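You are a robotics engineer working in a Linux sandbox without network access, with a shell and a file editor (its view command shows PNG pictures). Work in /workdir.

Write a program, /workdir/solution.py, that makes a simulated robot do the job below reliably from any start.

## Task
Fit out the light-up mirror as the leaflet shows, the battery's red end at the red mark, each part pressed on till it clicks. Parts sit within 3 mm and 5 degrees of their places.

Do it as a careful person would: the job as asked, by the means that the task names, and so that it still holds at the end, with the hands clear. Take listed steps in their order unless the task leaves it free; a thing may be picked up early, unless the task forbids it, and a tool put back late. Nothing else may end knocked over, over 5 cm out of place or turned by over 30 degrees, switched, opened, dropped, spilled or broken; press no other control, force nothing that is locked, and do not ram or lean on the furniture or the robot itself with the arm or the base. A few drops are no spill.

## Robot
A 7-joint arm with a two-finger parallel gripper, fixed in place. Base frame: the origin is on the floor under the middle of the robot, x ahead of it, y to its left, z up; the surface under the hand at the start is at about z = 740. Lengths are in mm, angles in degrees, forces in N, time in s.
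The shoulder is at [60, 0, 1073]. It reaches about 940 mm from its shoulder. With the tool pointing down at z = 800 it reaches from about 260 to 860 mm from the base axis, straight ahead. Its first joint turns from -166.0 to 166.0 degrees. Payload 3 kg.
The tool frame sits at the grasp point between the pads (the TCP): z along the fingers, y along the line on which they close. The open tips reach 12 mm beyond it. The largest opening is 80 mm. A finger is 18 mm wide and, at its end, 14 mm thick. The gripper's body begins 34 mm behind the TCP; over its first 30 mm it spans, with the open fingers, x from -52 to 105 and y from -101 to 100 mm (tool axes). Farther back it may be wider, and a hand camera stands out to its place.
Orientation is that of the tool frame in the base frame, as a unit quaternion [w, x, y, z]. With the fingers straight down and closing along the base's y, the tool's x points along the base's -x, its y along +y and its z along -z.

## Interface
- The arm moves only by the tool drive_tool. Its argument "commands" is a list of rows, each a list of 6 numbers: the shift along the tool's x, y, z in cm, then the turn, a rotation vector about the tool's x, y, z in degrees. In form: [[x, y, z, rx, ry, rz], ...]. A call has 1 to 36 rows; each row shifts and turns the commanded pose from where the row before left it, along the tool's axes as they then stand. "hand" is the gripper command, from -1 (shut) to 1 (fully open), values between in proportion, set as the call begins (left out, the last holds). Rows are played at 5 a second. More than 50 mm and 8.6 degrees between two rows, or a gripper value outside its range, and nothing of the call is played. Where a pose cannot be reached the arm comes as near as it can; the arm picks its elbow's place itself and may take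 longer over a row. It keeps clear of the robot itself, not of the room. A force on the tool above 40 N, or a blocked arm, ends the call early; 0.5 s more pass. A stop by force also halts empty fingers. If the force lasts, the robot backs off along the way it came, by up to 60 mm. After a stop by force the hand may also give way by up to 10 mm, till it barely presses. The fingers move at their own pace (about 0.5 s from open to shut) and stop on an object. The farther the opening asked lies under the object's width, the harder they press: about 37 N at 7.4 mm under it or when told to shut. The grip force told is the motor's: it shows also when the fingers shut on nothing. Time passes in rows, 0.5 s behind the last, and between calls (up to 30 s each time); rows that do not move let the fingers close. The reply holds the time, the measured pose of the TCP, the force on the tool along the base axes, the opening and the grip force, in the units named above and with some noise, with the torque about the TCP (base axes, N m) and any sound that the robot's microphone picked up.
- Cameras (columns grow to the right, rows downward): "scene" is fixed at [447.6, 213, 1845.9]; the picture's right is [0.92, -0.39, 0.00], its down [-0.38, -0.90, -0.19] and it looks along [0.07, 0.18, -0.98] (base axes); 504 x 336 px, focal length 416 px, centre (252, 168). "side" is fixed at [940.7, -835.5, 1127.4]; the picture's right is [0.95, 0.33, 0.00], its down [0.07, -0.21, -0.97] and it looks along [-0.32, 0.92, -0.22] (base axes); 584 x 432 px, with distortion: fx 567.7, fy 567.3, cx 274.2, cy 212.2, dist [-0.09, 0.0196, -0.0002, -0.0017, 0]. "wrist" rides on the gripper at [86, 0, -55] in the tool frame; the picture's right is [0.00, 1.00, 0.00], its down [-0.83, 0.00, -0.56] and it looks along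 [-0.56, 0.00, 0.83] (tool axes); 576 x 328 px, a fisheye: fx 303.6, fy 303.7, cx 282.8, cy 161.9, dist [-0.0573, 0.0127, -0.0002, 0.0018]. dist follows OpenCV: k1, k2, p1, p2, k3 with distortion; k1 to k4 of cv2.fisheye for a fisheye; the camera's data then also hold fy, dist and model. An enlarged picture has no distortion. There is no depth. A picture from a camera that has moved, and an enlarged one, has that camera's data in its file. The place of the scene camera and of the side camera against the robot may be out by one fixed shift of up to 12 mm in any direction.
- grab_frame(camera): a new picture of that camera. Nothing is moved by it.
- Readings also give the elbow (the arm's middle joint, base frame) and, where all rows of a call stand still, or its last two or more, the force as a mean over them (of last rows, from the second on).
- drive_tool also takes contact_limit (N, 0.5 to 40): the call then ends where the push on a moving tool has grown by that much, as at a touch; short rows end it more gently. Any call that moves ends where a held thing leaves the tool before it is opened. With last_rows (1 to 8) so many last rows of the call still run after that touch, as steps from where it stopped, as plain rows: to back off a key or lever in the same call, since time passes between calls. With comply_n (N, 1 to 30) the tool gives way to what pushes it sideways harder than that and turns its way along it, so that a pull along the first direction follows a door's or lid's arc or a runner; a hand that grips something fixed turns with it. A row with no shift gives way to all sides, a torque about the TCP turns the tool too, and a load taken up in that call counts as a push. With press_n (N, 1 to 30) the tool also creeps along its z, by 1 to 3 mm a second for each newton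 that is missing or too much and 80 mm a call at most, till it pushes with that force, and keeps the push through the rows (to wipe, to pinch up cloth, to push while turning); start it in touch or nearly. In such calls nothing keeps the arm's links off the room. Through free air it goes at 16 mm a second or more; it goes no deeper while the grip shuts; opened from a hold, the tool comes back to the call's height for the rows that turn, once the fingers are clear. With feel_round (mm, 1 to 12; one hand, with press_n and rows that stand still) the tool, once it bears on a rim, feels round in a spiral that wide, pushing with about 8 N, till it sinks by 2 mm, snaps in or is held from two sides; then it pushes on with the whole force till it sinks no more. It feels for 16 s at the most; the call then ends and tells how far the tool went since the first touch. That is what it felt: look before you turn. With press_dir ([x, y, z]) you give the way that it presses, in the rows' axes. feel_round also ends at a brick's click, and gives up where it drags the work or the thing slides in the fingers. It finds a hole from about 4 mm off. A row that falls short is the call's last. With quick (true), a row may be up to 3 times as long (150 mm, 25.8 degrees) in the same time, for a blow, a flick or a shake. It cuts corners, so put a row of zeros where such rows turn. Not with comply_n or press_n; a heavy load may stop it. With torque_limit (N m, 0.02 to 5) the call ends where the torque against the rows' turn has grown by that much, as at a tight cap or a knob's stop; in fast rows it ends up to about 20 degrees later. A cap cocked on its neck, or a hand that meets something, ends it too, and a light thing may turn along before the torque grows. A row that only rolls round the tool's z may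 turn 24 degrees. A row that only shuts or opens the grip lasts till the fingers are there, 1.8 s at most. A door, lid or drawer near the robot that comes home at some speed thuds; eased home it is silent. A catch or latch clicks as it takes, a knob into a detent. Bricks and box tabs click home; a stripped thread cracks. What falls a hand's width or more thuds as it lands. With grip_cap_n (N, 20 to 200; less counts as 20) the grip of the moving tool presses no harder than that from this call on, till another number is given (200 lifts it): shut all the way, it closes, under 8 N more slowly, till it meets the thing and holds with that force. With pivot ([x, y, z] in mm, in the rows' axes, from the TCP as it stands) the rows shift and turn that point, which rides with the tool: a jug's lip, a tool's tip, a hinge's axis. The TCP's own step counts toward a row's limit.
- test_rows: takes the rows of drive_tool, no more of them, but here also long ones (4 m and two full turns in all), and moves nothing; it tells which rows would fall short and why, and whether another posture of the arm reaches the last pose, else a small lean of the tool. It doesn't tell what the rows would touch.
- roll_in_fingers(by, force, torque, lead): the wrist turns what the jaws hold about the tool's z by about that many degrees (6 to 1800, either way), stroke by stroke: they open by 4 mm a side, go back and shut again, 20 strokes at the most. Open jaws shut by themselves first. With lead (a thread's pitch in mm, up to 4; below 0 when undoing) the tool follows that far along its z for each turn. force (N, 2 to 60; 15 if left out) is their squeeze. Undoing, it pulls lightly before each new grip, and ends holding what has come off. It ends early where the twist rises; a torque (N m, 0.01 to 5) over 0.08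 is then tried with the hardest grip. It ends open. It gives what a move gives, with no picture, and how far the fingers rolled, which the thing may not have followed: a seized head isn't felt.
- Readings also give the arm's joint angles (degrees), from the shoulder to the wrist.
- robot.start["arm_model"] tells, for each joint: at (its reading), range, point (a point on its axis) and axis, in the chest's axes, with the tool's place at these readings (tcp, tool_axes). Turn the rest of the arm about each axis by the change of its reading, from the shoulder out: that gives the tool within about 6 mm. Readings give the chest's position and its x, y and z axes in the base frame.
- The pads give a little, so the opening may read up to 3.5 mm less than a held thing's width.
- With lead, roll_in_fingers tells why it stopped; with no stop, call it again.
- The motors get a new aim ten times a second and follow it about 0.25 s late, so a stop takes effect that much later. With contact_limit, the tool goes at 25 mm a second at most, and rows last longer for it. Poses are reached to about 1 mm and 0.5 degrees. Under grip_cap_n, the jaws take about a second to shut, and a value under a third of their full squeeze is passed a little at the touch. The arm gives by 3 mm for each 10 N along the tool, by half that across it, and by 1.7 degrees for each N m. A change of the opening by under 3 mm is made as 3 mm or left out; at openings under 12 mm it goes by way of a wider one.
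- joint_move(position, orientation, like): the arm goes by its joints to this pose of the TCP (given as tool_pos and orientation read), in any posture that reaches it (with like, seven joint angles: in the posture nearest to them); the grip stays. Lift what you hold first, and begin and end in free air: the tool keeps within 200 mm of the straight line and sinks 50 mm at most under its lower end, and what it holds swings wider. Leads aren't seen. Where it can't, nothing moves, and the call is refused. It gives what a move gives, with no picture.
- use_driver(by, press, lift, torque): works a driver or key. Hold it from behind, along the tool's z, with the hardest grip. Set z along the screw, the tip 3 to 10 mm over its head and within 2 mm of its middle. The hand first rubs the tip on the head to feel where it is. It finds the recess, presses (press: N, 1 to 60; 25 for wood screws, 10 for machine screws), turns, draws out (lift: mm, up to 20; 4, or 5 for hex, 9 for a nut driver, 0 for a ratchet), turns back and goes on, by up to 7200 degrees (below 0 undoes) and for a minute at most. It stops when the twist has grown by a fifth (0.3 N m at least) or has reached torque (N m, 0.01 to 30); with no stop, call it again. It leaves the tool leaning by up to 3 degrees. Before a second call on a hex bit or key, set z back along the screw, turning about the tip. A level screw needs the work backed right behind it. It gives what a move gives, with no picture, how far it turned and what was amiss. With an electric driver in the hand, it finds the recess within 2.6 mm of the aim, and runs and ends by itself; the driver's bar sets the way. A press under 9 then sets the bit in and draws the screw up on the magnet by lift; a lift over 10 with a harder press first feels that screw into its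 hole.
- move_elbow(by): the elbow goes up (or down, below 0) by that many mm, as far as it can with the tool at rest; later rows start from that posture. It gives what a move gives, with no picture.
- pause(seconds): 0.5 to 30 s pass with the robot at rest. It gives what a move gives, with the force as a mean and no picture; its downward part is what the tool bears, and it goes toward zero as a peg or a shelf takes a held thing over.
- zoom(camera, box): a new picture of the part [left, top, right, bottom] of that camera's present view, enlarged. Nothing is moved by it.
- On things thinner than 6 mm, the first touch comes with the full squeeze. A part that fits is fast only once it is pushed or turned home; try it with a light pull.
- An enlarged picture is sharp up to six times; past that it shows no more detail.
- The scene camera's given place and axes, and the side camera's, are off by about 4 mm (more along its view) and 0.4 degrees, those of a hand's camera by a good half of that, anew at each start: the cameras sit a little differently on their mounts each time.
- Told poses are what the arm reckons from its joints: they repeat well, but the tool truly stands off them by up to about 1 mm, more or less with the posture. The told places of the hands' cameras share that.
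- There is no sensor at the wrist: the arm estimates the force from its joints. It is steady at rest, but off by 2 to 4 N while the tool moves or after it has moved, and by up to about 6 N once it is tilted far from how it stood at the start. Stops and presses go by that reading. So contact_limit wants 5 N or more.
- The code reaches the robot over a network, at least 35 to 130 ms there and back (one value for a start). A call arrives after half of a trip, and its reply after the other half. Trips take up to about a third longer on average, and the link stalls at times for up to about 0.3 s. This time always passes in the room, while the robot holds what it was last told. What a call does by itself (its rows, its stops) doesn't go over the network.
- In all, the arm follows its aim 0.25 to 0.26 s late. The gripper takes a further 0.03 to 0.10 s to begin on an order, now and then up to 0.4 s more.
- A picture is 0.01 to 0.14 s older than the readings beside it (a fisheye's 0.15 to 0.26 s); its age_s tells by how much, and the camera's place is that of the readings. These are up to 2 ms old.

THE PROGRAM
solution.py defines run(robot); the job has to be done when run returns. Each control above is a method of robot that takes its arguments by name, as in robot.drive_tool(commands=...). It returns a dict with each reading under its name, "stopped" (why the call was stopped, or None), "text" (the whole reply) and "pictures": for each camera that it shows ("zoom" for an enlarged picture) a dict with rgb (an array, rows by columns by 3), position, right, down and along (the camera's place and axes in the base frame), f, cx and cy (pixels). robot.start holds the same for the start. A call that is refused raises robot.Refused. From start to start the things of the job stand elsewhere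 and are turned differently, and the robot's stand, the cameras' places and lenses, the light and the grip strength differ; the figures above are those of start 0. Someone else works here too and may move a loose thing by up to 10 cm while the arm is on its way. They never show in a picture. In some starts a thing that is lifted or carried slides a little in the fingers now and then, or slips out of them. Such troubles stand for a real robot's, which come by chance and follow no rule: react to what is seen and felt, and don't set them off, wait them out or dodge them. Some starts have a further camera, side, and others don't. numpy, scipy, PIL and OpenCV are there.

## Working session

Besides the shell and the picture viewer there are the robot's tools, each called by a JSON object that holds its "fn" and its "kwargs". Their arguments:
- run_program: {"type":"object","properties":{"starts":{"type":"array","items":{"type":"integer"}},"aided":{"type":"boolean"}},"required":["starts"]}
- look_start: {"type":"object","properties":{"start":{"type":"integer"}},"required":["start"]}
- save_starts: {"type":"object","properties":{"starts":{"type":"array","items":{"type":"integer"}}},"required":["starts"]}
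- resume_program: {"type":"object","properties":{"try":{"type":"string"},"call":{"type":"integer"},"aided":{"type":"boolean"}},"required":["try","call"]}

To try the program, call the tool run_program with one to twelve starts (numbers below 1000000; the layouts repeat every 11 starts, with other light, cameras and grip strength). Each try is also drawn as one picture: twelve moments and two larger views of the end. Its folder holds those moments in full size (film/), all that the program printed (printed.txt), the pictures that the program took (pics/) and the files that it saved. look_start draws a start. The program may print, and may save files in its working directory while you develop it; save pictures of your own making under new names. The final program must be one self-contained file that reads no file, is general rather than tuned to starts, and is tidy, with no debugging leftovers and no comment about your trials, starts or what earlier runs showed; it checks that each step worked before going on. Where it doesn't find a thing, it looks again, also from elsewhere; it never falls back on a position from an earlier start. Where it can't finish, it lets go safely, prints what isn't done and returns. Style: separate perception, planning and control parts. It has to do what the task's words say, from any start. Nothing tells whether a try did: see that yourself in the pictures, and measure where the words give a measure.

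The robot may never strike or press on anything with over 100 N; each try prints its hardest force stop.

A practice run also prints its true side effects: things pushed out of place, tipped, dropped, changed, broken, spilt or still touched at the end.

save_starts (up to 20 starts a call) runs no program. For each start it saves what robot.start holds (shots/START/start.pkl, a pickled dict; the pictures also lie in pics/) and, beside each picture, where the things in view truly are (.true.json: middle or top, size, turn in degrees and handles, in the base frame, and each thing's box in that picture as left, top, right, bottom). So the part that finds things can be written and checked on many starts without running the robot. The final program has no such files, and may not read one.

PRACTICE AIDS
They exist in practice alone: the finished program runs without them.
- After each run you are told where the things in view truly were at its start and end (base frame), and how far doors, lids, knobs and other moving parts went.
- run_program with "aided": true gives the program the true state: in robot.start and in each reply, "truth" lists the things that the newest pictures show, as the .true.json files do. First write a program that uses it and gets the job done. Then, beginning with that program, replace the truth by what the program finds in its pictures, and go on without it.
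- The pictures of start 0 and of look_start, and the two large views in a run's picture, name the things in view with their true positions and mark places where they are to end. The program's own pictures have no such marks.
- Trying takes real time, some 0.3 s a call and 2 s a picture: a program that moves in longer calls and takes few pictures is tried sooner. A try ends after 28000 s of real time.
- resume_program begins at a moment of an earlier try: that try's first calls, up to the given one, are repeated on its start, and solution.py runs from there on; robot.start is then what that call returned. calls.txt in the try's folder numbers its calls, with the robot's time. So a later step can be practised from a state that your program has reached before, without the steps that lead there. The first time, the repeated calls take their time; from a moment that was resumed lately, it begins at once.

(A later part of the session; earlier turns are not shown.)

{"fn": "run_program", "kwargs": {"starts": [900,901,902,903,904,905,906,907,908,909,910], "aided": false}}

```text
start 900: the program ran to its end; ended at 1374 s after 635 calls; force stops 0; side effects: none; picture: runs/050_start900/film.png
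truly, at the start (base frame, mm): mirror frame middle [589.0, -108.0, 759.0], turned -91.0 degrees; plug-in lamp middle [714.0, -380.0, 748.0], turned 100.0 degrees; frosted globe middle [696.0, 111.0, 758.0], turned 145.0 degrees; plug-in lamp middle [450.0, -419.0, 748.0], turned -169.0 degrees; frosted globe middle [714.0, 182.0, 758.0], turned -107.0 degrees; plug-in lamp middle [363.0, -393.0, 748.0], turned 156.0 degrees; frosted globe middle [423.0, 131.0, 758.0], turned 158.0 degrees; plug-in lamp middle [353.0, -314.0, 748.0], turned 130.0 degrees; frosted globe middle [451.0, 215.0, 758.0], turned -72.0 degrees; plug-in lamp middle [484.0, -298.0, 748.0], turned -117.0 degrees; frosted globe middle [389.0, 32.0, 758.0], turned -101.0 degrees; plug-in lamp middle [701.0, -292.0, 748.0], turned 22.0 degrees; frosted globe middle [594.0, 366.0, 758.0], turned 139.0 degrees; plug-in lamp middle [526.0, -479.0, 748.0], turned -28.0 degrees; frosted globe middle [530.0, 112.0, 758.0], turned 63.0 degrees; plug-in lamp middle [411.0, -159.0, 748.0], turned -143.0 degrees
truly, at the end (base frame, mm): mirror frame middle [590.0, -108.0, 759.0], turned -91.0 degrees; plug-in lamp middle [541.0, -223.0, 782.0], turned -62.0 degrees; frosted globe middle [541.0, -223.0, 789.0], turned -137.0 degrees; plug-in lamp middle [614.0, -225.0, 782.0], turned -63.0 degrees; frosted globe middle [689.0, -150.0, 789.0], turned -91.0 degrees; plug-in lamp middle [691.0, -72.0, 782.0], turned -32.0 degrees; frosted globe middle [687.0, -227.0, 789.0], turned -151.0 degrees; plug-in lamp middle [689.0, -150.0, 782.0], turned -44.0 degrees; frosted globe middle [691.0, -72.0, 789.0], turned -151.0 degrees; plug-in lamp middle [620.0, 7.0, 782.0], turned -32.0 degrees; frosted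 globe middle [614.0, -225.0, 789.0], turned -136.0 degrees; plug-in lamp middle [687.0, -227.0, 782.0], turned -48.0 degrees; frosted globe middle [693.0, 5.0, 789.0], turned -92.0 degrees; plug-in lamp middle [693.0, 5.0, 782.0], turned -32.0 degrees; frosted globe middle [547.0, 9.0, 789.0], turned -106.0 degrees; plug-in lamp middle [547.0, 9.0, 782.0], turned -28.0 degrees

start 901: the program ran to its end; ended at 1498 s after 715 calls; force stops 0; side effects: none; picture: runs/050_start901/film.png
truly, at the start (base frame, mm): mirror frame middle [431.0, 361.0, 759.0], turned -45.0 degrees; plug-in lamp middle [703.0, -50.0, 748.0], turned -100.0 degrees; frosted globe middle [213.0, 654.0, 758.0], turned -137.0 degrees; plug-in lamp middle [486.0, 125.0, 748.0], turned -116.0 degrees; frosted globe middle [479.0, 636.0, 758.0], turned -42.0 degrees; plug-in lamp middle [810.0, 126.0, 748.0], turned 4.0 degrees; frosted globe middle [391.0, 720.0, 758.0], turned -14.0 degrees; plug-in lamp middle [780.0, 41.0, 748.0], turned 177.0 degrees; frosted globe middle [193.0, 427.0, 758.0], turned 114.0 degrees; plug-in lamp middle [430.0, 99.0, 748.0], turned 138.0 degrees; frosted globe middle [210.0, 513.0, 758.0], turned 35.0 degrees; plug-in lamp middle [625.0, 299.0, 748.0], turned -56.0 degrees; frosted globe middle [244.0, 575.0, 758.0], turned -71.0 degrees; plug-in lamp middle [502.0, 25.0, 748.0], turned -110.0 degrees; frosted globe middle [107.0, 495.0, 758.0], turned -99.0 degrees; plug-in lamp middle [537.0, 209.0, 748.0], turned 177.0 degrees
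truly, at the end (base frame, mm): mirror frame middle [430.0, 363.0, 759.0], turned -45.0 degrees; plug-in lamp middle [583.0, 351.0, 782.0], turned 15.0 degrees; frosted globe middle [583.0, 351.0, 789.0], turned -90.0 degrees; plug-in lamp middle [479.0, 248.0, 782.0], turned -11.0 degrees; frosted globe middle [531.0, 299.0, 789.0], turned -90.0 degrees; plug-in lamp middle [474.0, 461.0, 782.0], turned 48.0 degrees; frosted globe middle [420.0, 516.0, 789.0], turned -45.0 degrees; plug-in lamp middle [529.0, 405.0, 782.0], turned 32.0 degrees; frosted globe middle [479.0, 248.0, 789.0], turned -90.0 degrees; plug-in lamp middle [531.0, 299.0, 782.0], turned 1.0 degrees; frosted globe middle [316.0, 413.0, 789.0], turned -61.0 degrees; plug-in lamp middle [420.0, 516.0, 782.0], turned -3.0 degrees; frosted globe middle [368.0, 464.0, 789.0], turned -60.0 degrees; plug-in lamp middle [368.0, 464.0, 782.0], turned 21.0 degrees; frosted globe middle [474.0, 461.0, 789.0], turned -75.0 degrees; plug-in lamp middle [316.0, 413.0, 782.0], turned -29.0 degrees
cover: the part has shifted in the fingers
button: the frame is not where it was

start 902: the program ran to its end; ended at 1494 s after 687 calls; force stops 0; side effects: none; picture: runs/050_start902/film.png
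truly, at the start (base frame, mm): mirror frame middle [490.0, 361.0, 759.0], turned -46.0 degrees; plug-in lamp middle [826.0, 284.0, 748.0], turned -123.0 degrees; frosted globe middle [182.0, 628.0, 758.0], turned -36.0 degrees; plug-in lamp middle [799.0, 314.0, 748.0], turned 9.0 degrees; frosted globe middle [448.0, 644.0, 758.0], turned -162.0 degrees; plug-in lamp middle [789.0, 257.0, 748.0], turned 116.0 degrees; frosted globe middle [424.0, 569.0, 758.0], turned -65.0 degrees; plug-in lamp middle [875.0, 145.0, 748.0], turned 33.0 degrees; frosted globe middle [264.0, 482.0, 758.0], turned 39.0 degrees; plug-in lamp middle [628.0, 143.0, 748.0], turned -24.0 degrees; frosted globe middle [118.0, 519.0, 758.0], turned -45.0 degrees; plug-in lamp middle [756.0, 383.0, 748.0], turned -46.0 degrees; frosted globe middle [525.0, 593.0, 758.0], turned 107.0 degrees; plug-in lamp middle [800.0, 0.0, 748.0], turned -99.0 degrees; frosted globe middle [347.0, 595.0, 758.0], turned -106.0 degrees; plug-in lamp middle [886.0, 214.0, 748.0], turned 39.0 degrees
truly, at the end (base frame, mm): mirror frame middle [491.0, 362.0, 759.0], turned -46.0 degrees; plug-in lamp middle [590.0, 404.0, 782.0], turned -29.0 degrees; frosted globe middle [644.0, 349.0, 789.0], turned -91.0 degrees; plug-in lamp middle [377.0, 413.0, 782.0], turned -16.0 degrees; frosted globe middle [592.0, 298.0, 789.0], turned -91.0 degrees; plug-in lamp middle [592.0, 298.0, 782.0], turned 13.0 degrees; frosted globe middle [590.0, 404.0, 789.0], turned -45.0 degrees; plug-in lamp middle [540.0, 247.0, 782.0], turned -54.0 degrees; frosted globe middle [540.0, 247.0, 789.0], turned -127.0 degrees; plug-in lamp middle [481.0, 515.0, 782.0], turned 107.0 degrees; frosted globe middle [481.0, 515.0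, 789.0], turned -50.0 degrees; plug-in lamp middle [644.0, 349.0, 782.0], turned -47.0 degrees; frosted globe middle [377.0, 413.0, 789.0], turned -60.0 degrees; plug-in lamp middle [429.0, 464.0, 782.0], turned 46.0 degrees; frosted globe middle [429.0, 464.0, 789.0], turned -61.0 degrees; plug-in lamp middle [535.0, 460.0, 782.0], turned -44.0 degrees
lamp: the part is not where it was seen
globe: no click was heard

start 903: the program ran to its end; ended at 1456 s after 695 calls; force stops 0; side effects: none; picture: runs/050_start903/film.png
truly, at the start (base frame, mm): mirror frame middle [483.0, 350.0, 759.0], turned -116.0 degrees; plug-in lamp middle [541.0, 46.0, 748.0], turned 152.0 degrees; frosted globe middle [260.0, 443.0, 758.0], turned 133.0 degrees; plug-in lamp middle [832.0, 87.0, 748.0], turned 158.0 degrees; frosted globe middle [415.0, 591.0, 758.0], turned 24.0 degrees; plug-in lamp middle [848.0, 257.0, 748.0], turned -179.0 degrees; frosted globe middle [169.0, 660.0, 758.0], turned -45.0 degrees; plug-in lamp middle [658.0, -54.0, 748.0], turned 40.0 degrees; frosted globe middle [291.0, 526.0, 758.0], turned 153.0 degrees; plug-in lamp middle [630.0, 33.0, 748.0], turned 31.0 degrees; frosted globe middle [325.0, 606.0, 758.0], turned -52.0 degrees; plug-in lamp middle [592.0, 166.0, 748.0], turned 93.0 degrees; frosted globe middle [165.0, 466.0, 758.0], turned -33.0 degrees; plug-in lamp middle [601.0, 88.0, 748.0], turned -82.0 degrees; frosted globe middle [356.0, 680.0, 758.0], turned 126.0 degrees; plug-in lamp middle [705.0, -33.0, 748.0], turned -137.0 degrees
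truly, at the end (base frame, mm): mirror frame middle [482.0, 349.0, 759.0], turned -116.0 degrees; plug-in lamp middle [521.0, 201.0, 782.0], turned -31.0 degrees; frosted globe middle [456.0, 233.0, 789.0], turned -101.0 degrees; plug-in lamp middle [555.0, 270.0, 782.0], turned -12.0 degrees; frosted globe middle [390.0, 265.0, 789.0], turned -26.0 degrees; plug-in lamp middle [390.0, 265.0, 782.0], turned 1.0 degrees; frosted globe middle [521.0, 201.0, 789.0], turned 28.0 degrees; plug-in lamp middle [491.0, 473.0, 782.0], turned 18.0 degrees; frosted globe middle [623.0, 410.0, 789.0], turned -103.0 degrees; plug-in lamp middle [456.0, 233.0, 782.0], turned 6.0 degrees; frosted globe middle [557.0, 441.0, 789.0], turned -86.0 degrees; plug-in lamp middle [623.0, 410.0, 782.0], turned -43.0 degrees; frosted globe middle [589.0, 340.0, 789.0], turned -116.0 degrees; plug-in lamp middle [557.0, 441.0, 782.0], turned 33.0 degrees; frosted globe middle [555.0, 270.0, 789.0], turned 172.0 degrees; plug-in lamp middle [589.0, 340.0, 782.0], turned 24.0 degrees
lamp: the frame is not where it was
globe: the part slipped out

start 904: the program ran to its end; ended at 1309 s after 620 calls; force stops 0; side effects: none; picture: runs/050_start904/film.png
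truly, at the start (base frame, mm): mirror frame middle [409.0, 447.0, 759.0], turned 46.0 degrees; plug-in lamp middle [647.0, 486.0, 748.0], turned -53.0 degrees; frosted globe middle [616.0, 547.0, 758.0], turned 172.0 degrees; plug-in lamp middle [464.0, 260.0, 748.0], turned -55.0 degrees; frosted globe middle [358.0, 691.0, 758.0], turned -136.0 degrees; plug-in lamp middle [617.0, 154.0, 748.0], turned 79.0 degrees; frosted globe middle [115.0, 816.0, 758.0], turned 62.0 degrees; plug-in lamp middle [572.0, 210.0, 748.0], turned 11.0 degrees; frosted globe middle [450.0, 698.0, 758.0], turned -3.0 degrees; plug-in lamp middle [728.0, 128.0, 748.0], turned 141.0 degrees; frosted globe middle [202.0, 628.0, 758.0], turned -29.0 degrees; plug-in lamp middle [522.0, 314.0, 748.0], turned 133.0 degrees; frosted globe middle [255.0, 577.0, 758.0], turned 178.0 degrees; plug-in lamp middle [601.0, 349.0, 748.0], turned 98.0 degrees; frosted globe middle [168.0, 755.0, 758.0], turned -57.0 degrees; plug-in lamp middle [508.0, 235.0, 748.0], turned 71.0 degrees
truly, at the end (base frame, mm): mirror frame middle [410.0, 448.0, 759.0], turned 46.0 degrees; plug-in lamp middle [257.0, 433.0, 782.0], turned 16.0 degrees; frosted globe middle [362.0, 332.0, 789.0], turned -59.0 degrees; plug-in lamp middle [418.0, 601.0, 782.0], turned 8.0 degrees; frosted globe middle [310.0, 383.0, 789.0], turned -44.0 degrees; plug-in lamp middle [310.0, 383.0, 782.0], turned 31.0 degrees; frosted globe middle [523.0, 499.0, 789.0], turned -74.0 degrees; plug-in lamp middle [362.0, 332.0, 782.0], turned 15.0 degrees; frosted globe middle [311.0, 489.0, 789.0], turned 157.0 degrees; plug-in lamp middle [365.0, 545.0, 782.0], turned 60.0 degrees; frosted globe middle [418.0, 601.0, 789.0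], turned -74.0 degrees; plug-in lamp middle [471.0, 550.0, 782.0], turned -12.0 degrees; frosted globe middle [257.0, 433.0, 789.0], turned -59.0 degrees; plug-in lamp middle [523.0, 499.0, 782.0], turned 0.0 degrees; frosted globe middle [471.0, 550.0, 789.0], turned -74.0 degrees; plug-in lamp middle [311.0, 489.0, 782.0], turned 16.0 degrees
globe: the fingers did not close on the part

start 905: the program ran to its end; ended at 1538 s after 702 calls; force stops 1, the hardest at 40 N; side effects: none; picture: runs/050_start905/film.png
truly, at the start (base frame, mm): mirror frame middle [416.0, 292.0, 759.0], turned -34.0 degrees; plug-in lamp middle [493.0, 38.0, 748.0], turned -8.0 degrees; frosted globe middle [370.0, 535.0, 763.0], turned -40.0 degrees; plug-in lamp middle [569.0, 83.0, 748.0], turned -99.0 degrees; frosted globe middle [530.0, 488.0, 758.0], turned -154.0 degrees; plug-in lamp middle [583.0, 409.0, 748.0], turned 14.0 degrees; frosted globe middle [302.0, 719.0, 758.0], turned 99.0 degrees; plug-in lamp middle [611.0, 143.0, 748.0], turned 166.0 degrees; frosted globe middle [309.0, 558.0, 758.0], turned 143.0 degrees; plug-in lamp middle [877.0, 227.0, 748.0], turned 41.0 degrees; frosted globe middle [346.0, 626.0, 758.0], turned 156.0 degrees; plug-in lamp middle [873.0, 135.0, 748.0], turned 165.0 degrees; frosted globe middle [452.0, 569.0, 758.0], turned 80.0 degrees; plug-in lamp middle [652.0, 359.0, 748.0], turned -11.0 degrees; frosted globe middle [280.0, 467.0, 758.0], turned -116.0 degrees; plug-in lamp middle [642.0, 95.0, 748.0], turned 59.0 degrees
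truly, at the end (base frame, mm): mirror frame middle [459.0, 265.0, 759.0], turned -34.0 degrees; plug-in lamp middle [529.0, 162.0, 782.0], turned 13.0 degrees; frosted globe middle [529.0, 162.0, 789.0], turned -30.0 degrees; plug-in lamp middle [337.0, 293.0, 782.0], turned -4.0 degrees; frosted globe middle [379.0, 353.0, 789.0], turned -50.0 degrees; plug-in lamp middle [611.0, 282.0, 782.0], turned 12.0 degrees; frosted globe middle [611.0, 282.0, 789.0], turned 50.0 degrees; plug-in lamp middle [420.0, 413.0, 782.0], turned 6.0 degrees; frosted globe middle [483.0, 370.0, 789.0], turned -80.0 degrees; plug-in lamp middle [570.0, 222.0, 782.0], turned 13.0 degrees; frosted globe middle [570.0, 222.0, 789.0], turned -94.0 degrees; plug-in lamp middle [548.0, 326.0, 782.0], turned 26.0 degrees; frosted globe middle [420.0, 413.0, 789.0], turned -65.0 degrees; plug-in lamp middle [379.0, 353.0, 782.0], turned 23.0 degrees; frosted globe middle [337.0, 293.0, 789.0], turned -125.0 degrees; plug-in lamp middle [483.0, 370.0, 782.0], turned -7.0 degrees
lamp: the frame is not where it was
globe: the part is not where it was seen

start 906: the program ran to its end; ended at 1433 s after 673 calls; force stops 0; side effects: none; picture: runs/050_start906/film.png
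truly, at the start (base frame, mm): mirror frame middle [396.0, 396.0, 759.0], turned -45.0 degrees; plug-in lamp middle [625.0, 141.0, 748.0], turned -113.0 degrees; frosted globe middle [485.0, 563.0, 758.0], turned -51.0 degrees; plug-in lamp middle [808.0, 314.0, 748.0], turned 49.0 degrees; frosted globe middle [222.0, 604.0, 758.0], turned -108.0 degrees; plug-in lamp middle [556.0, 523.0, 748.0], turned -126.0 degrees; frosted globe middle [111.0, 678.0, 758.0], turned -126.0 degrees; plug-in lamp middle [536.0, 7.0, 748.0], turned 143.0 degrees; frosted globe middle [258.0, 811.0, 758.0], turned -97.0 degrees; plug-in lamp middle [734.0, 299.0, 748.0], turned 86.0 degrees; frosted globe middle [199.0, 515.0, 758.0], turned -177.0 degrees; plug-in lamp middle [474.0, 182.0, 748.0], turned -132.0 degrees; frosted globe middle [318.0, 634.0, 758.0], turned -57.0 degrees; plug-in lamp middle [788.0, 156.0, 748.0], turned -116.0 degrees; frosted globe middle [305.0, 236.0, 758.0], turned -29.0 degrees; plug-in lamp middle [631.0, 72.0, 748.0], turned -151.0 degrees
truly, at the end (base frame, mm): mirror frame middle [395.0, 396.0, 759.0], turned -45.0 degrees; plug-in lamp middle [332.0, 496.0, 782.0], turned 27.0 degrees; frosted globe middle [446.0, 281.0, 789.0], turned -74.0 degrees; plug-in lamp middle [438.0, 494.0, 782.0], turned 48.0 degrees; frosted globe middle [438.0, 494.0, 789.0], turned -60.0 degrees; plug-in lamp middle [280.0, 444.0, 782.0], turned 58.0 degrees; frosted globe middle [493.0, 440.0, 789.0], turned -74.0 degrees; plug-in lamp middle [493.0, 440.0, 782.0], turned 33.0 degrees; frosted globe middle [548.0, 385.0, 789.0], turned -74.0 degrees; plug-in lamp middle [497.0, 333.0, 782.0], turned -1.0 degrees; frosted globe middle [497.0,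 333.0, 789.0], turned -74.0 degrees; plug-in lamp middle [446.0, 281.0, 782.0], turned 32.0 degrees; frosted globe middle [332.0, 496.0, 789.0], turned -60.0 degrees; plug-in lamp middle [548.0, 385.0, 782.0], turned -22.0 degrees; frosted globe middle [280.0, 444.0, 789.0], turned -59.0 degrees; plug-in lamp middle [383.0, 548.0, 782.0], turned 46.0 degrees
lamp: the fingers did not close on the part

start 907: the program ran to its end; ended at 1399 s after 646 calls; force stops 0; side effects: none; picture: runs/050_start907/film.png
truly, at the start (base frame, mm): mirror frame middle [461.0, 399.0, 759.0], turned -142.0 degrees; plug-in lamp middle [814.0, 137.0, 748.0], turned 6.0 degrees; frosted globe middle [74.0, 689.0, 758.0], turned 166.0 degrees; plug-in lamp middle [479.0, 18.0, 748.0], turned 13.0 degrees; frosted globe middle [264.0, 571.0, 758.0], turned -159.0 degrees; plug-in lamp middle [577.0, 159.0, 748.0], turned 31.0 degrees; frosted globe middle [212.0, 479.0, 758.0], turned -167.0 degrees; plug-in lamp middle [398.0, 121.0, 748.0], turned 13.0 degrees; frosted globe middle [156.0, 387.0, 758.0], turned 66.0 degrees; plug-in lamp middle [665.0, 18.0, 748.0], turned -32.0 degrees; frosted globe middle [152.0, 611.0, 758.0], turned -29.0 degrees; plug-in lamp middle [570.0, -7.0, 748.0], turned 92.0 degrees; frosted globe middle [396.0, 754.0, 758.0], turned -114.0 degrees; plug-in lamp middle [530.0, 179.0, 748.0], turned 162.0 degrees; frosted globe middle [351.0, 600.0, 758.0], turned 34.0 degrees; plug-in lamp middle [498.0, 124.0, 748.0], turned 86.0 degrees
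truly, at the end (base frame, mm): mirror frame middle [463.0, 400.0, 759.0], turned -142.0 degrees; plug-in lamp middle [556.0, 345.0, 782.0], turned 24.0 degrees; frosted globe middle [616.0, 392.0, 789.0], turned -83.0 degrees; plug-in lamp middle [433.0, 250.0, 782.0], turned -26.0 degrees; frosted globe middle [433.0, 250.0, 789.0], turned -82.0 degrees; plug-in lamp middle [527.0, 507.0, 782.0], turned 5.0 degrees; frosted globe middle [388.0, 307.0, 789.0], turned -52.0 degrees; plug-in lamp middle [344.0, 365.0, 782.0], turned 8.0 degrees; frosted globe middle [494.0, 297.0, 789.0], turned -82.0 degrees; plug-in lamp middle [494.0, 297.0, 782.0], turned 11.0 degrees; frosted globe middle [556.0, 345.0, 789.0], turned -82.0 degrees; plug-in lamp middle [388.0, 307.0, 782.0], turned 39.0 degrees; frosted globe middle [527.0, 507.0, 789.0], turned -82.0 degrees; plug-in lamp middle [616.0, 392.0, 782.0], turned -23.0 degrees; frosted globe middle [344.0, 365.0, 789.0], turned -67.0 degrees; plug-in lamp middle [571.0, 450.0, 782.0], turned -24.0 degrees
globe: the part slipped out

start 908: the program ran to its end; ended at 1494 s after 685 calls; force stops 0; side effects: none; picture: runs/050_start908/film.png
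truly, at the start (base frame, mm): mirror frame middle [526.0, 304.0, 759.0], turned -55.0 degrees; plug-in lamp middle [856.0, 176.0, 748.0], turned -165.0 degrees; frosted globe middle [247.0, 356.0, 758.0], turned -86.0 degrees; plug-in lamp middle [425.0, 119.0, 748.0], turned -114.0 degrees; frosted globe middle [398.0, 593.0, 758.0], turned 51.0 degrees; plug-in lamp middle [693.0, -55.0, 748.0], turned 102.0 degrees; frosted globe middle [212.0, 624.0, 758.0], turned -169.0 degrees; plug-in lamp middle [797.0, 6.0, 748.0], turned -39.0 degrees; frosted globe middle [311.0, 396.0, 758.0], turned 125.0 degrees; plug-in lamp middle [784.0, 325.0, 748.0], turned -20.0 degrees; frosted globe middle [249.0, 474.0, 758.0], turned 27.0 degrees; plug-in lamp middle [867.0, 13.0, 748.0], turned -100.0 degrees; frosted globe middle [434.0, 705.0, 758.0], turned 74.0 degrees; plug-in lamp middle [710.0, 28.0, 748.0], turned -65.0 degrees; frosted globe middle [160.0, 391.0, 758.0], turned 167.0 degrees; plug-in lamp middle [771.0, -36.0, 748.0], turned -27.0 degrees
truly, at the end (base frame, mm): mirror frame middle [525.0, 303.0, 759.0], turned -55.0 degrees; plug-in lamp middle [585.0, 392.0, 782.0], turned 7.0 degrees; frosted globe middle [614.0, 223.0, 789.0], turned -100.0 degrees; plug-in lamp middle [422.0, 372.0, 782.0], turned -26.0 degrees; frosted globe middle [482.0, 413.0, 789.0], turned -70.0 degrees; plug-in lamp middle [630.0, 328.0, 782.0], turned -10.0 degrees; frosted globe middle [674.0, 264.0, 789.0], turned -85.0 degrees; plug-in lamp middle [554.0, 181.0, 782.0], turned -25.0 degrees; frosted globe middle [422.0, 372.0, 789.0], turned -69.0 degrees; plug-in lamp middle [674.0, 264.0, 782.0], turned 50.0 degrees; frosted globe middle [585.0, 392.0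, 789.0], turned -85.0 degrees; plug-in lamp middle [482.0, 413.0, 782.0], turned 24.0 degrees; frosted globe middle [630.0, 328.0, 789.0], turned -85.0 degrees; plug-in lamp middle [542.0, 455.0, 782.0], turned -11.0 degrees; frosted globe middle [542.0, 455.0, 789.0], turned -56.0 degrees; plug-in lamp middle [614.0, 223.0, 782.0], turned 32.0 degrees
knob: the part slipped out

start 909: the program ran to its end; ended at 1318 s after 618 calls; force stops 0; side effects: none; picture: runs/050_start909/film.png
truly, at the start (base frame, mm): mirror frame middle [680.0, 31.0, 759.0], turned 174.0 degrees; plug-in lamp middle [462.0, -214.0, 748.0], turned -96.0 degrees; frosted globe middle [829.0, 278.0, 758.0], turned -114.0 degrees; plug-in lamp middle [601.0, -460.0, 748.0], turned -121.0 degrees; frosted globe middle [781.0, 367.0, 758.0], turned -71.0 degrees; plug-in lamp middle [488.0, -265.0, 748.0], turned 42.0 degrees; frosted globe middle [544.0, 371.0, 758.0], turned 145.0 degrees; plug-in lamp middle [794.0, -360.0, 748.0], turned 4.0 degrees; frosted globe middle [425.0, -13.0, 758.0], turned -35.0 degrees; plug-in lamp middle [511.0, -159.0, 748.0], turned 134.0 degrees; frosted globe middle [459.0, 184.0, 758.0], turned 142.0 degrees; plug-in lamp middle [553.0, -404.0, 748.0], turned -153.0 degrees; frosted globe middle [555.0, 225.0, 758.0], turned -148.0 degrees; plug-in lamp middle [644.0, -146.0, 748.0], turned 173.0 degrees; frosted globe middle [677.0, 312.0, 758.0], turned -6.0 degrees; plug-in lamp middle [711.0, -197.0, 748.0], turned 61.0 degrees
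truly, at the end (base frame, mm): mirror frame middle [684.0, 31.0, 759.0], turned 173.0 degrees; plug-in lamp middle [711.0, -73.0, 782.0], turned -53.0 degrees; frosted globe middle [565.0, 17.0, 789.0], turned -97.0 degrees; plug-in lamp middle [634.0, -64.0, 782.0], turned -22.0 degrees; frosted globe middle [574.0, 89.0, 789.0], turned -96.0 degrees; plug-in lamp middle [557.0, -56.0, 782.0], turned -37.0 degrees; frosted globe middle [634.0, -64.0, 789.0], turned -127.0 degrees; plug-in lamp middle [574.0, 89.0, 782.0], turned -34.0 degrees; frosted globe middle [804.0, 63.0, 789.0], turned 24.0 degrees; plug-in lamp middle [788.0, -82.0, 782.0], turned -82.0 degrees; frosted globe middle [711.0, -73.0, 789.0], turned 174.0 degrees; plug-in lamp middle [565.0, 17.0, 782.0], turned -4.0 degrees; frosted globe middle [796.0, -10.0, 789.0], turned 24.0 degrees; plug-in lamp middle [804.0, 63.0, 782.0], turned 97.0 degrees; frosted globe middle [557.0, -56.0, 789.0], turned -127.0 degrees; plug-in lamp middle [796.0, -10.0, 782.0], turned -96.0 degrees

start 910: the program ran to its end; ended at 1340 s after 633 calls; force stops 0; side effects: none; picture: runs/050_start910/film.png
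truly, at the start (base frame, mm): mirror frame middle [396.0, 467.0, 759.0], turned -45.0 degrees; plug-in lamp middle [774.0, 203.0, 748.0], turned -79.0 degrees; frosted globe middle [277.0, 725.0, 758.0], turned 113.0 degrees; plug-in lamp middle [518.0, 80.0, 748.0], turned -103.0 degrees; frosted globe middle [246.0, 592.0, 758.0], turned -116.0 degrees; plug-in lamp middle [721.0, 120.0, 748.0], turned 5.0 degrees; frosted globe middle [253.0, 840.0, 758.0], turned 126.0 degrees; plug-in lamp middle [489.0, 120.0, 748.0], turned -26.0 degrees; frosted globe middle [212.0, 393.0, 758.0], turned 77.0 degrees; plug-in lamp middle [531.0, 237.0, 748.0], turned -142.0 degrees; frosted globe middle [174.0, 637.0, 758.0], turned -67.0 degrees; plug-in lamp middle [554.0, 202.0, 748.0], turned -104.0 degrees; frosted globe middle [142.0, 712.0, 758.0], turned 35.0 degrees; plug-in lamp middle [449.0, 222.0, 748.0], turned -101.0 degrees; frosted globe middle [81.0, 566.0, 758.0], turned 25.0 degrees; plug-in lamp middle [611.0, 435.0, 748.0], turned 49.0 degrees
truly, at the end (base frame, mm): mirror frame middle [398.0, 467.0, 759.0], turned -45.0 degrees; plug-in lamp middle [448.0, 353.0, 782.0], turned 3.0 degrees; frosted globe middle [334.0, 568.0, 789.0], turned -134.0 degrees; plug-in lamp middle [551.0, 457.0, 782.0], turned -16.0 degrees; frosted globe middle [496.0, 511.0, 789.0], turned -89.0 degrees; plug-in lamp middle [499.0, 405.0, 782.0], turned 2.0 degrees; frosted globe middle [448.0, 353.0, 789.0], turned -135.0 degrees; plug-in lamp middle [440.0, 566.0, 782.0], turned 0.0 degrees; frosted globe middle [440.0, 566.0, 789.0], turned -104.0 degrees; plug-in lamp middle [496.0, 511.0, 782.0], turned 2.0 degrees; frosted globe middle [385.0, 620.0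, 789.0], turned -105.0 degrees; plug-in lamp middle [385.0, 620.0, 782.0], turned 18.0 degrees; frosted globe middle [499.0, 405.0, 789.0], turned -90.0 degrees; plug-in lamp middle [283.0, 516.0, 782.0], turned 18.0 degrees; frosted globe middle [283.0, 516.0, 789.0], turned -14.0 degrees; plug-in lamp middle [334.0, 568.0, 782.0], turned 62.0 degrees
```

```bash
cd /workdir && head -5 runs/050_start905/calls.txt; grep -n -i -E "40|limit|stopped|force" runs/050_start905/calls.txt | grep -i -E "passed|above|40 N" | head; ls runs/050_start905/pics | head -5; ls runs/050_start905/pics | wc -l; cat dev/pics.py
```

```text
1 0.8 s drive_tool
2 5.3 s drive_tool
3 5.4 s grab_frame
4 5.5 s zoom
5 5.6 s zoom
000_scene.json
000_scene.png
000_side.json
000_side.png
000_wrist.json
242
import sys,cv2,json,glob,numpy as np
run=sys.argv[1]; ims=[]
for n in sys.argv[2:]:
    f=sorted(glob.glob(f'/workdir/runs/{run}/pics/{int(n):03d}_*.png'))[0]
    im=cv2.imread(f); j=json.load(open(f[:-3]+'json'))
    s=500/max(im.shape[:2]); im=cv2.resize(im,None,fx=s,fy=s,interpolation=cv2.INTER_AREA)
    c=np.zeros((500,500,3),np.uint8); c[:im.shape[0],:im.shape[1]]=im
    cv2.putText(c,f"{n} {np.round(j['position']).astype(int).tolist()}",(5,20),0,.6,(255,0,255),2); ims.append(c)
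w=min(4,len(ims))
while len(ims)%w: ims.append(ims[0]*0)
cv2.imwrite('/workdir/m1.png',np.vstack([np.hstack(ims[i:i+w]) for i in range(0,len(ims),w)]))
```

View /workdir/runs/050_start905/film.png

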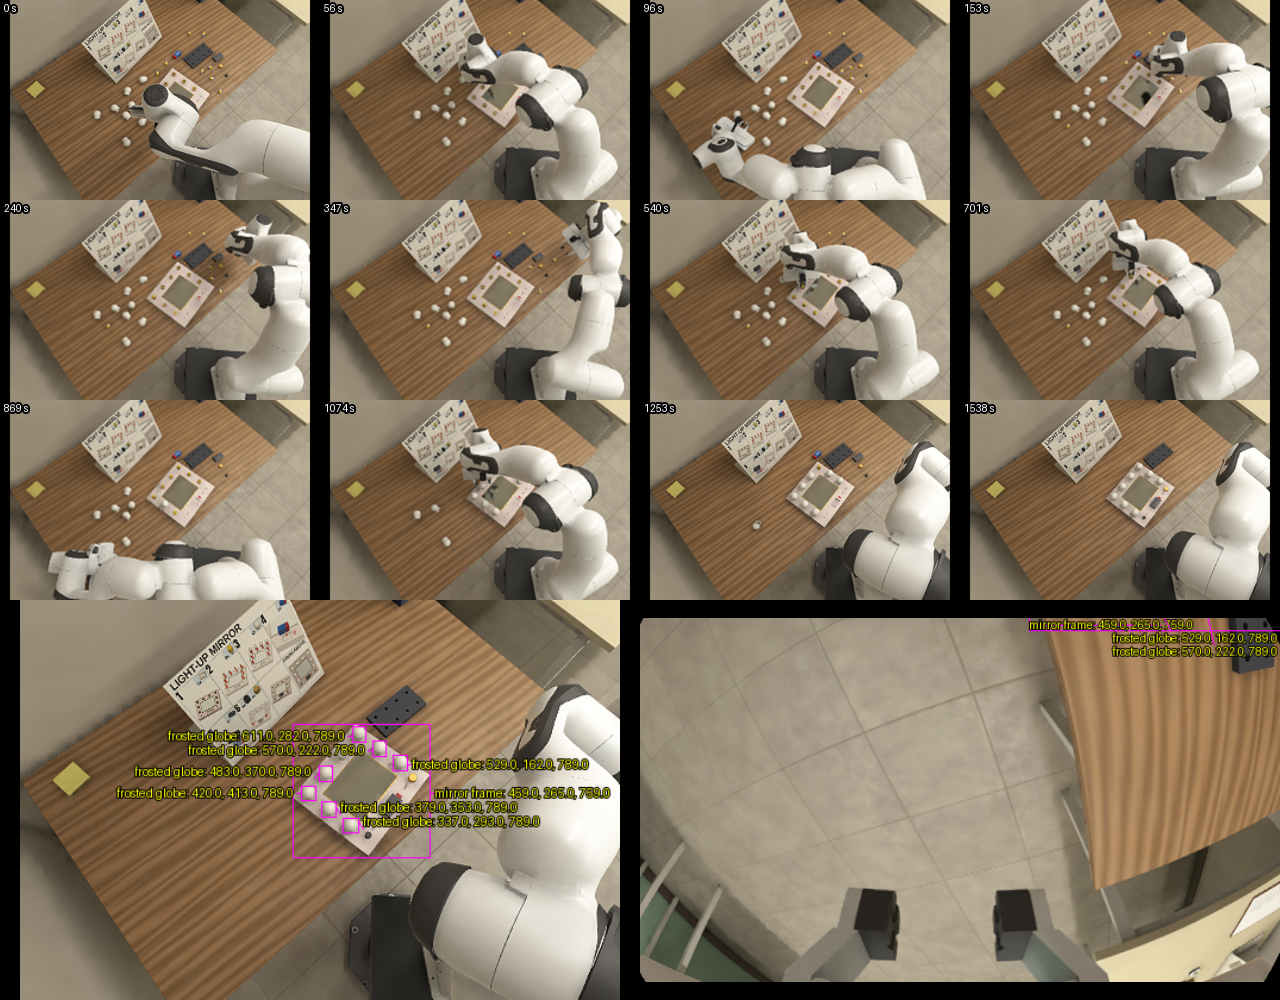

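```bash
cd /workdir && awk '{printf "%s:%s:%s ", $1,$2,$4} NR%12==0{print ""}' runs/050_start905/calls.txt | head -12; ls runs/050_start905/pics/*.png | head -60 | xargs -n1 basename | xargs; cat runs/050_start905/pics/012_zoom.json; cat runs/050_start905/printed.txt; ls runs/050_start905/film
```

```text
1:0.8:drive_tool 2:5.3:drive_tool 3:5.4:grab_frame 4:5.5:zoom 5:5.6:zoom 6:5.8:zoom 7:5.9:zoom 8:6.0:zoom 9:6.1:zoom 10:6.2:zoom 11:6.3:zoom 12:6.5:zoom 
13:15.0:drive_tool 14:19.4:drive_tool 15:19.6:zoom 16:22.9:drive_tool 17:23.0:zoom 18:26.8:drive_tool 19:26.9:zoom 20:30.6:drive_tool 21:30.8:zoom 22:34.6:drive_tool 23:34.8:zoom 24:44.7:drive_tool 
25:47.6:drive_tool 26:47.8:zoom 27:49.8:drive_tool 28:51.5:drive_tool 29:52.9:drive_tool 30:54.3:drive_tool 31:55.8:drive_tool 32:58.6:drive_tool 33:60.0:drive_tool 34:64.9:drive_tool 35:67.5:drive_tool 36:68.9:drive_tool 
37:70.4:drive_tool 38:71.9:drive_tool 39:75.8:drive_tool 40:75.9:zoom 41:77.5:drive_tool 42:80.0:drive_tool 43:82.7:drive_tool 44:84.1:drive_tool 45:89.2:drive_tool 46:89.3:zoom 47:96.4:drive_tool 48:99.2:drive_tool 
49:100.7:drive_tool 50:102.2:drive_tool 51:103.5:drive_tool 52:110.6:drive_tool 53:110.7:grab_frame 54:110.8:zoom 55:110.9:zoom 56:111.0:zoom 57:111.2:zoom 58:111.3:zoom 59:111.4:zoom 60:111.5:zoom 
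61:111.6:zoom 62:111.7:zoom 63:118.9:drive_tool 64:127.0:drive_tool 65:128.3:drive_tool 66:130.1:move_elbow 67:130.2:zoom 68:130.5:zoom 69:132.7:drive_tool 70:135.8:drive_tool 71:137.0:move_elbow 72:137.1:zoom 
73:139.1:drive_tool 74:143.6:drive_tool 75:144.9:joint_move 76:148.6:joint_move 77:152.7:drive_tool 78:154.1:drive_tool 79:155.5:drive_tool 80:156.9:drive_tool 81:159.8:drive_tool 82:161.2:drive_tool 83:164.7:drive_tool 84:167.5:drive_tool 
85:168.9:drive_tool 86:170.4:drive_tool 87:171.7:drive_tool 88:179.1:drive_tool 89:179.2:zoom 90:180.8:drive_tool 91:182.9:drive_tool 92:184.4:drive_tool 93:185.8:drive_tool 94:187.2:drive_tool 95:189.8:drive_tool 96:191.2:drive_tool 
97:199.3:drive_tool 98:200.7:drive_tool 99:200.8:zoom 100:201.1:zoom 101:202.2:drive_tool 102:204.7:drive_tool 103:209.2:drive_tool 104:210.1:drive_tool 105:211.3:drive_tool 106:212.6:drive_tool 107:214.6:drive_tool 108:221.9:drive_tool 
109:222.0:zoom 110:223.9:drive_tool 111:225.7:drive_tool 112:227.1:drive_tool 113:228.5:drive_tool 114:229.9:drive_tool 115:233.3:drive_tool 116:234.8:drive_tool 117:240.2:drive_tool 118:243.6:drive_tool 119:245.1:drive_tool 120:246.7:drive_tool 
121:248.2:drive_tool 122:255.6:drive_tool 123:255.7:zoom 124:257.3:drive_tool 125:259.8:drive_tool 126:263.2:drive_tool 127:264.6:drive_tool 128:272.7:drive_tool 129:275.3:drive_tool 130:275.4:zoom 131:275.8:zoom 132:277.7:drive_tool 
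133:279.1:drive_tool 134:280.5:drive_tool 135:282.0:drive_tool 136:283.7:drive_tool 137:285.8:drive_tool 138:290.6:drive_tool 139:292.0:drive_tool 140:296.1:drive_tool 141:296.9:drive_tool 142:298.3:drive_tool 143:299.5:drive_tool 144:301.6:drive_tool 
000_scene.png 000_side.png 000_wrist.png 004_scene.png 005_zoom.png 006_zoom.png 007_zoom.png 008_zoom.png 009_zoom.png 010_zoom.png 011_zoom.png 012_zoom.png 013_zoom.png 017_zoom.png 020_zoom.png 022_zoom.png 025_zoom.png 027_zoom.png 031_zoom.png 050_zoom.png 058_zoom.png 068_scene.png 069_zoom.png 070_zoom.png 071_zoom.png 072_zoom.png 073_zoom.png 074_zoom.png 075_zoom.png 076_zoom.png 077_zoom.png 084_zoom.png 085_zoom.png 090_zoom.png 111_zoom.png 123_zoom.png 124_zoom.png 135_zoom.png 152_zoom.png 160_zoom.png 161_zoom.png 178_zoom.png 193_zoom.png 204_zoom.png 205_zoom.png 218_zoom.png 233_zoom.png 244_zoom.png 245_zoom.png 256_zoom.png 271_zoom.png 282_zoom.png 283_zoom.png 294_zoom.png 310_zoom.png 318_zoom.png 319_zoom.png 335_zoom.png 350_zoom.png 360_zoom.png
{"position": [91.9, 358.6, 1780.3], "right": [0.0723, -0.9974, 0.0], "down": [-0.9512, -0.0689, -0.3008], "along": [0.3, 0.0217, -0.9537], "f": 930.5, "cx": -230.2, "cy": 168.0, "age_s": 0.039}lamp: the frame is not where it was
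globe: the part is not where it was seen
00_0s.png
01_56s.png
02_96s.png
03_153s.png
04_240s.png
05_347s.png
06_540s.png
07_701s.png
08_869s.png
09_1074s.png
10_1253s.png
11_1538s.png
```

```bash
cd /workdir && python dev/pics.py 050_start905 4 27 31 50 58 68 84 90 && python - <<'EOF'
import cv2,numpy as np
fs=['01_56s','02_96s','03_153s','04_240s']
ims=[cv2.imread(f'/workdir/runs/050_start905/film/{f}.png') for f in fs]; print(ims[0].shape)
ims=[cv2.resize(i,(900,600),interpolation=cv2.INTER_CUBIC) for i in ims]
cv2.imwrite('/workdir/m2.png',np.vstack([np.hstack(ims[:2]),np.hstack(ims[2:])]))
EOF
```

```text
(400, 640, 3)
```

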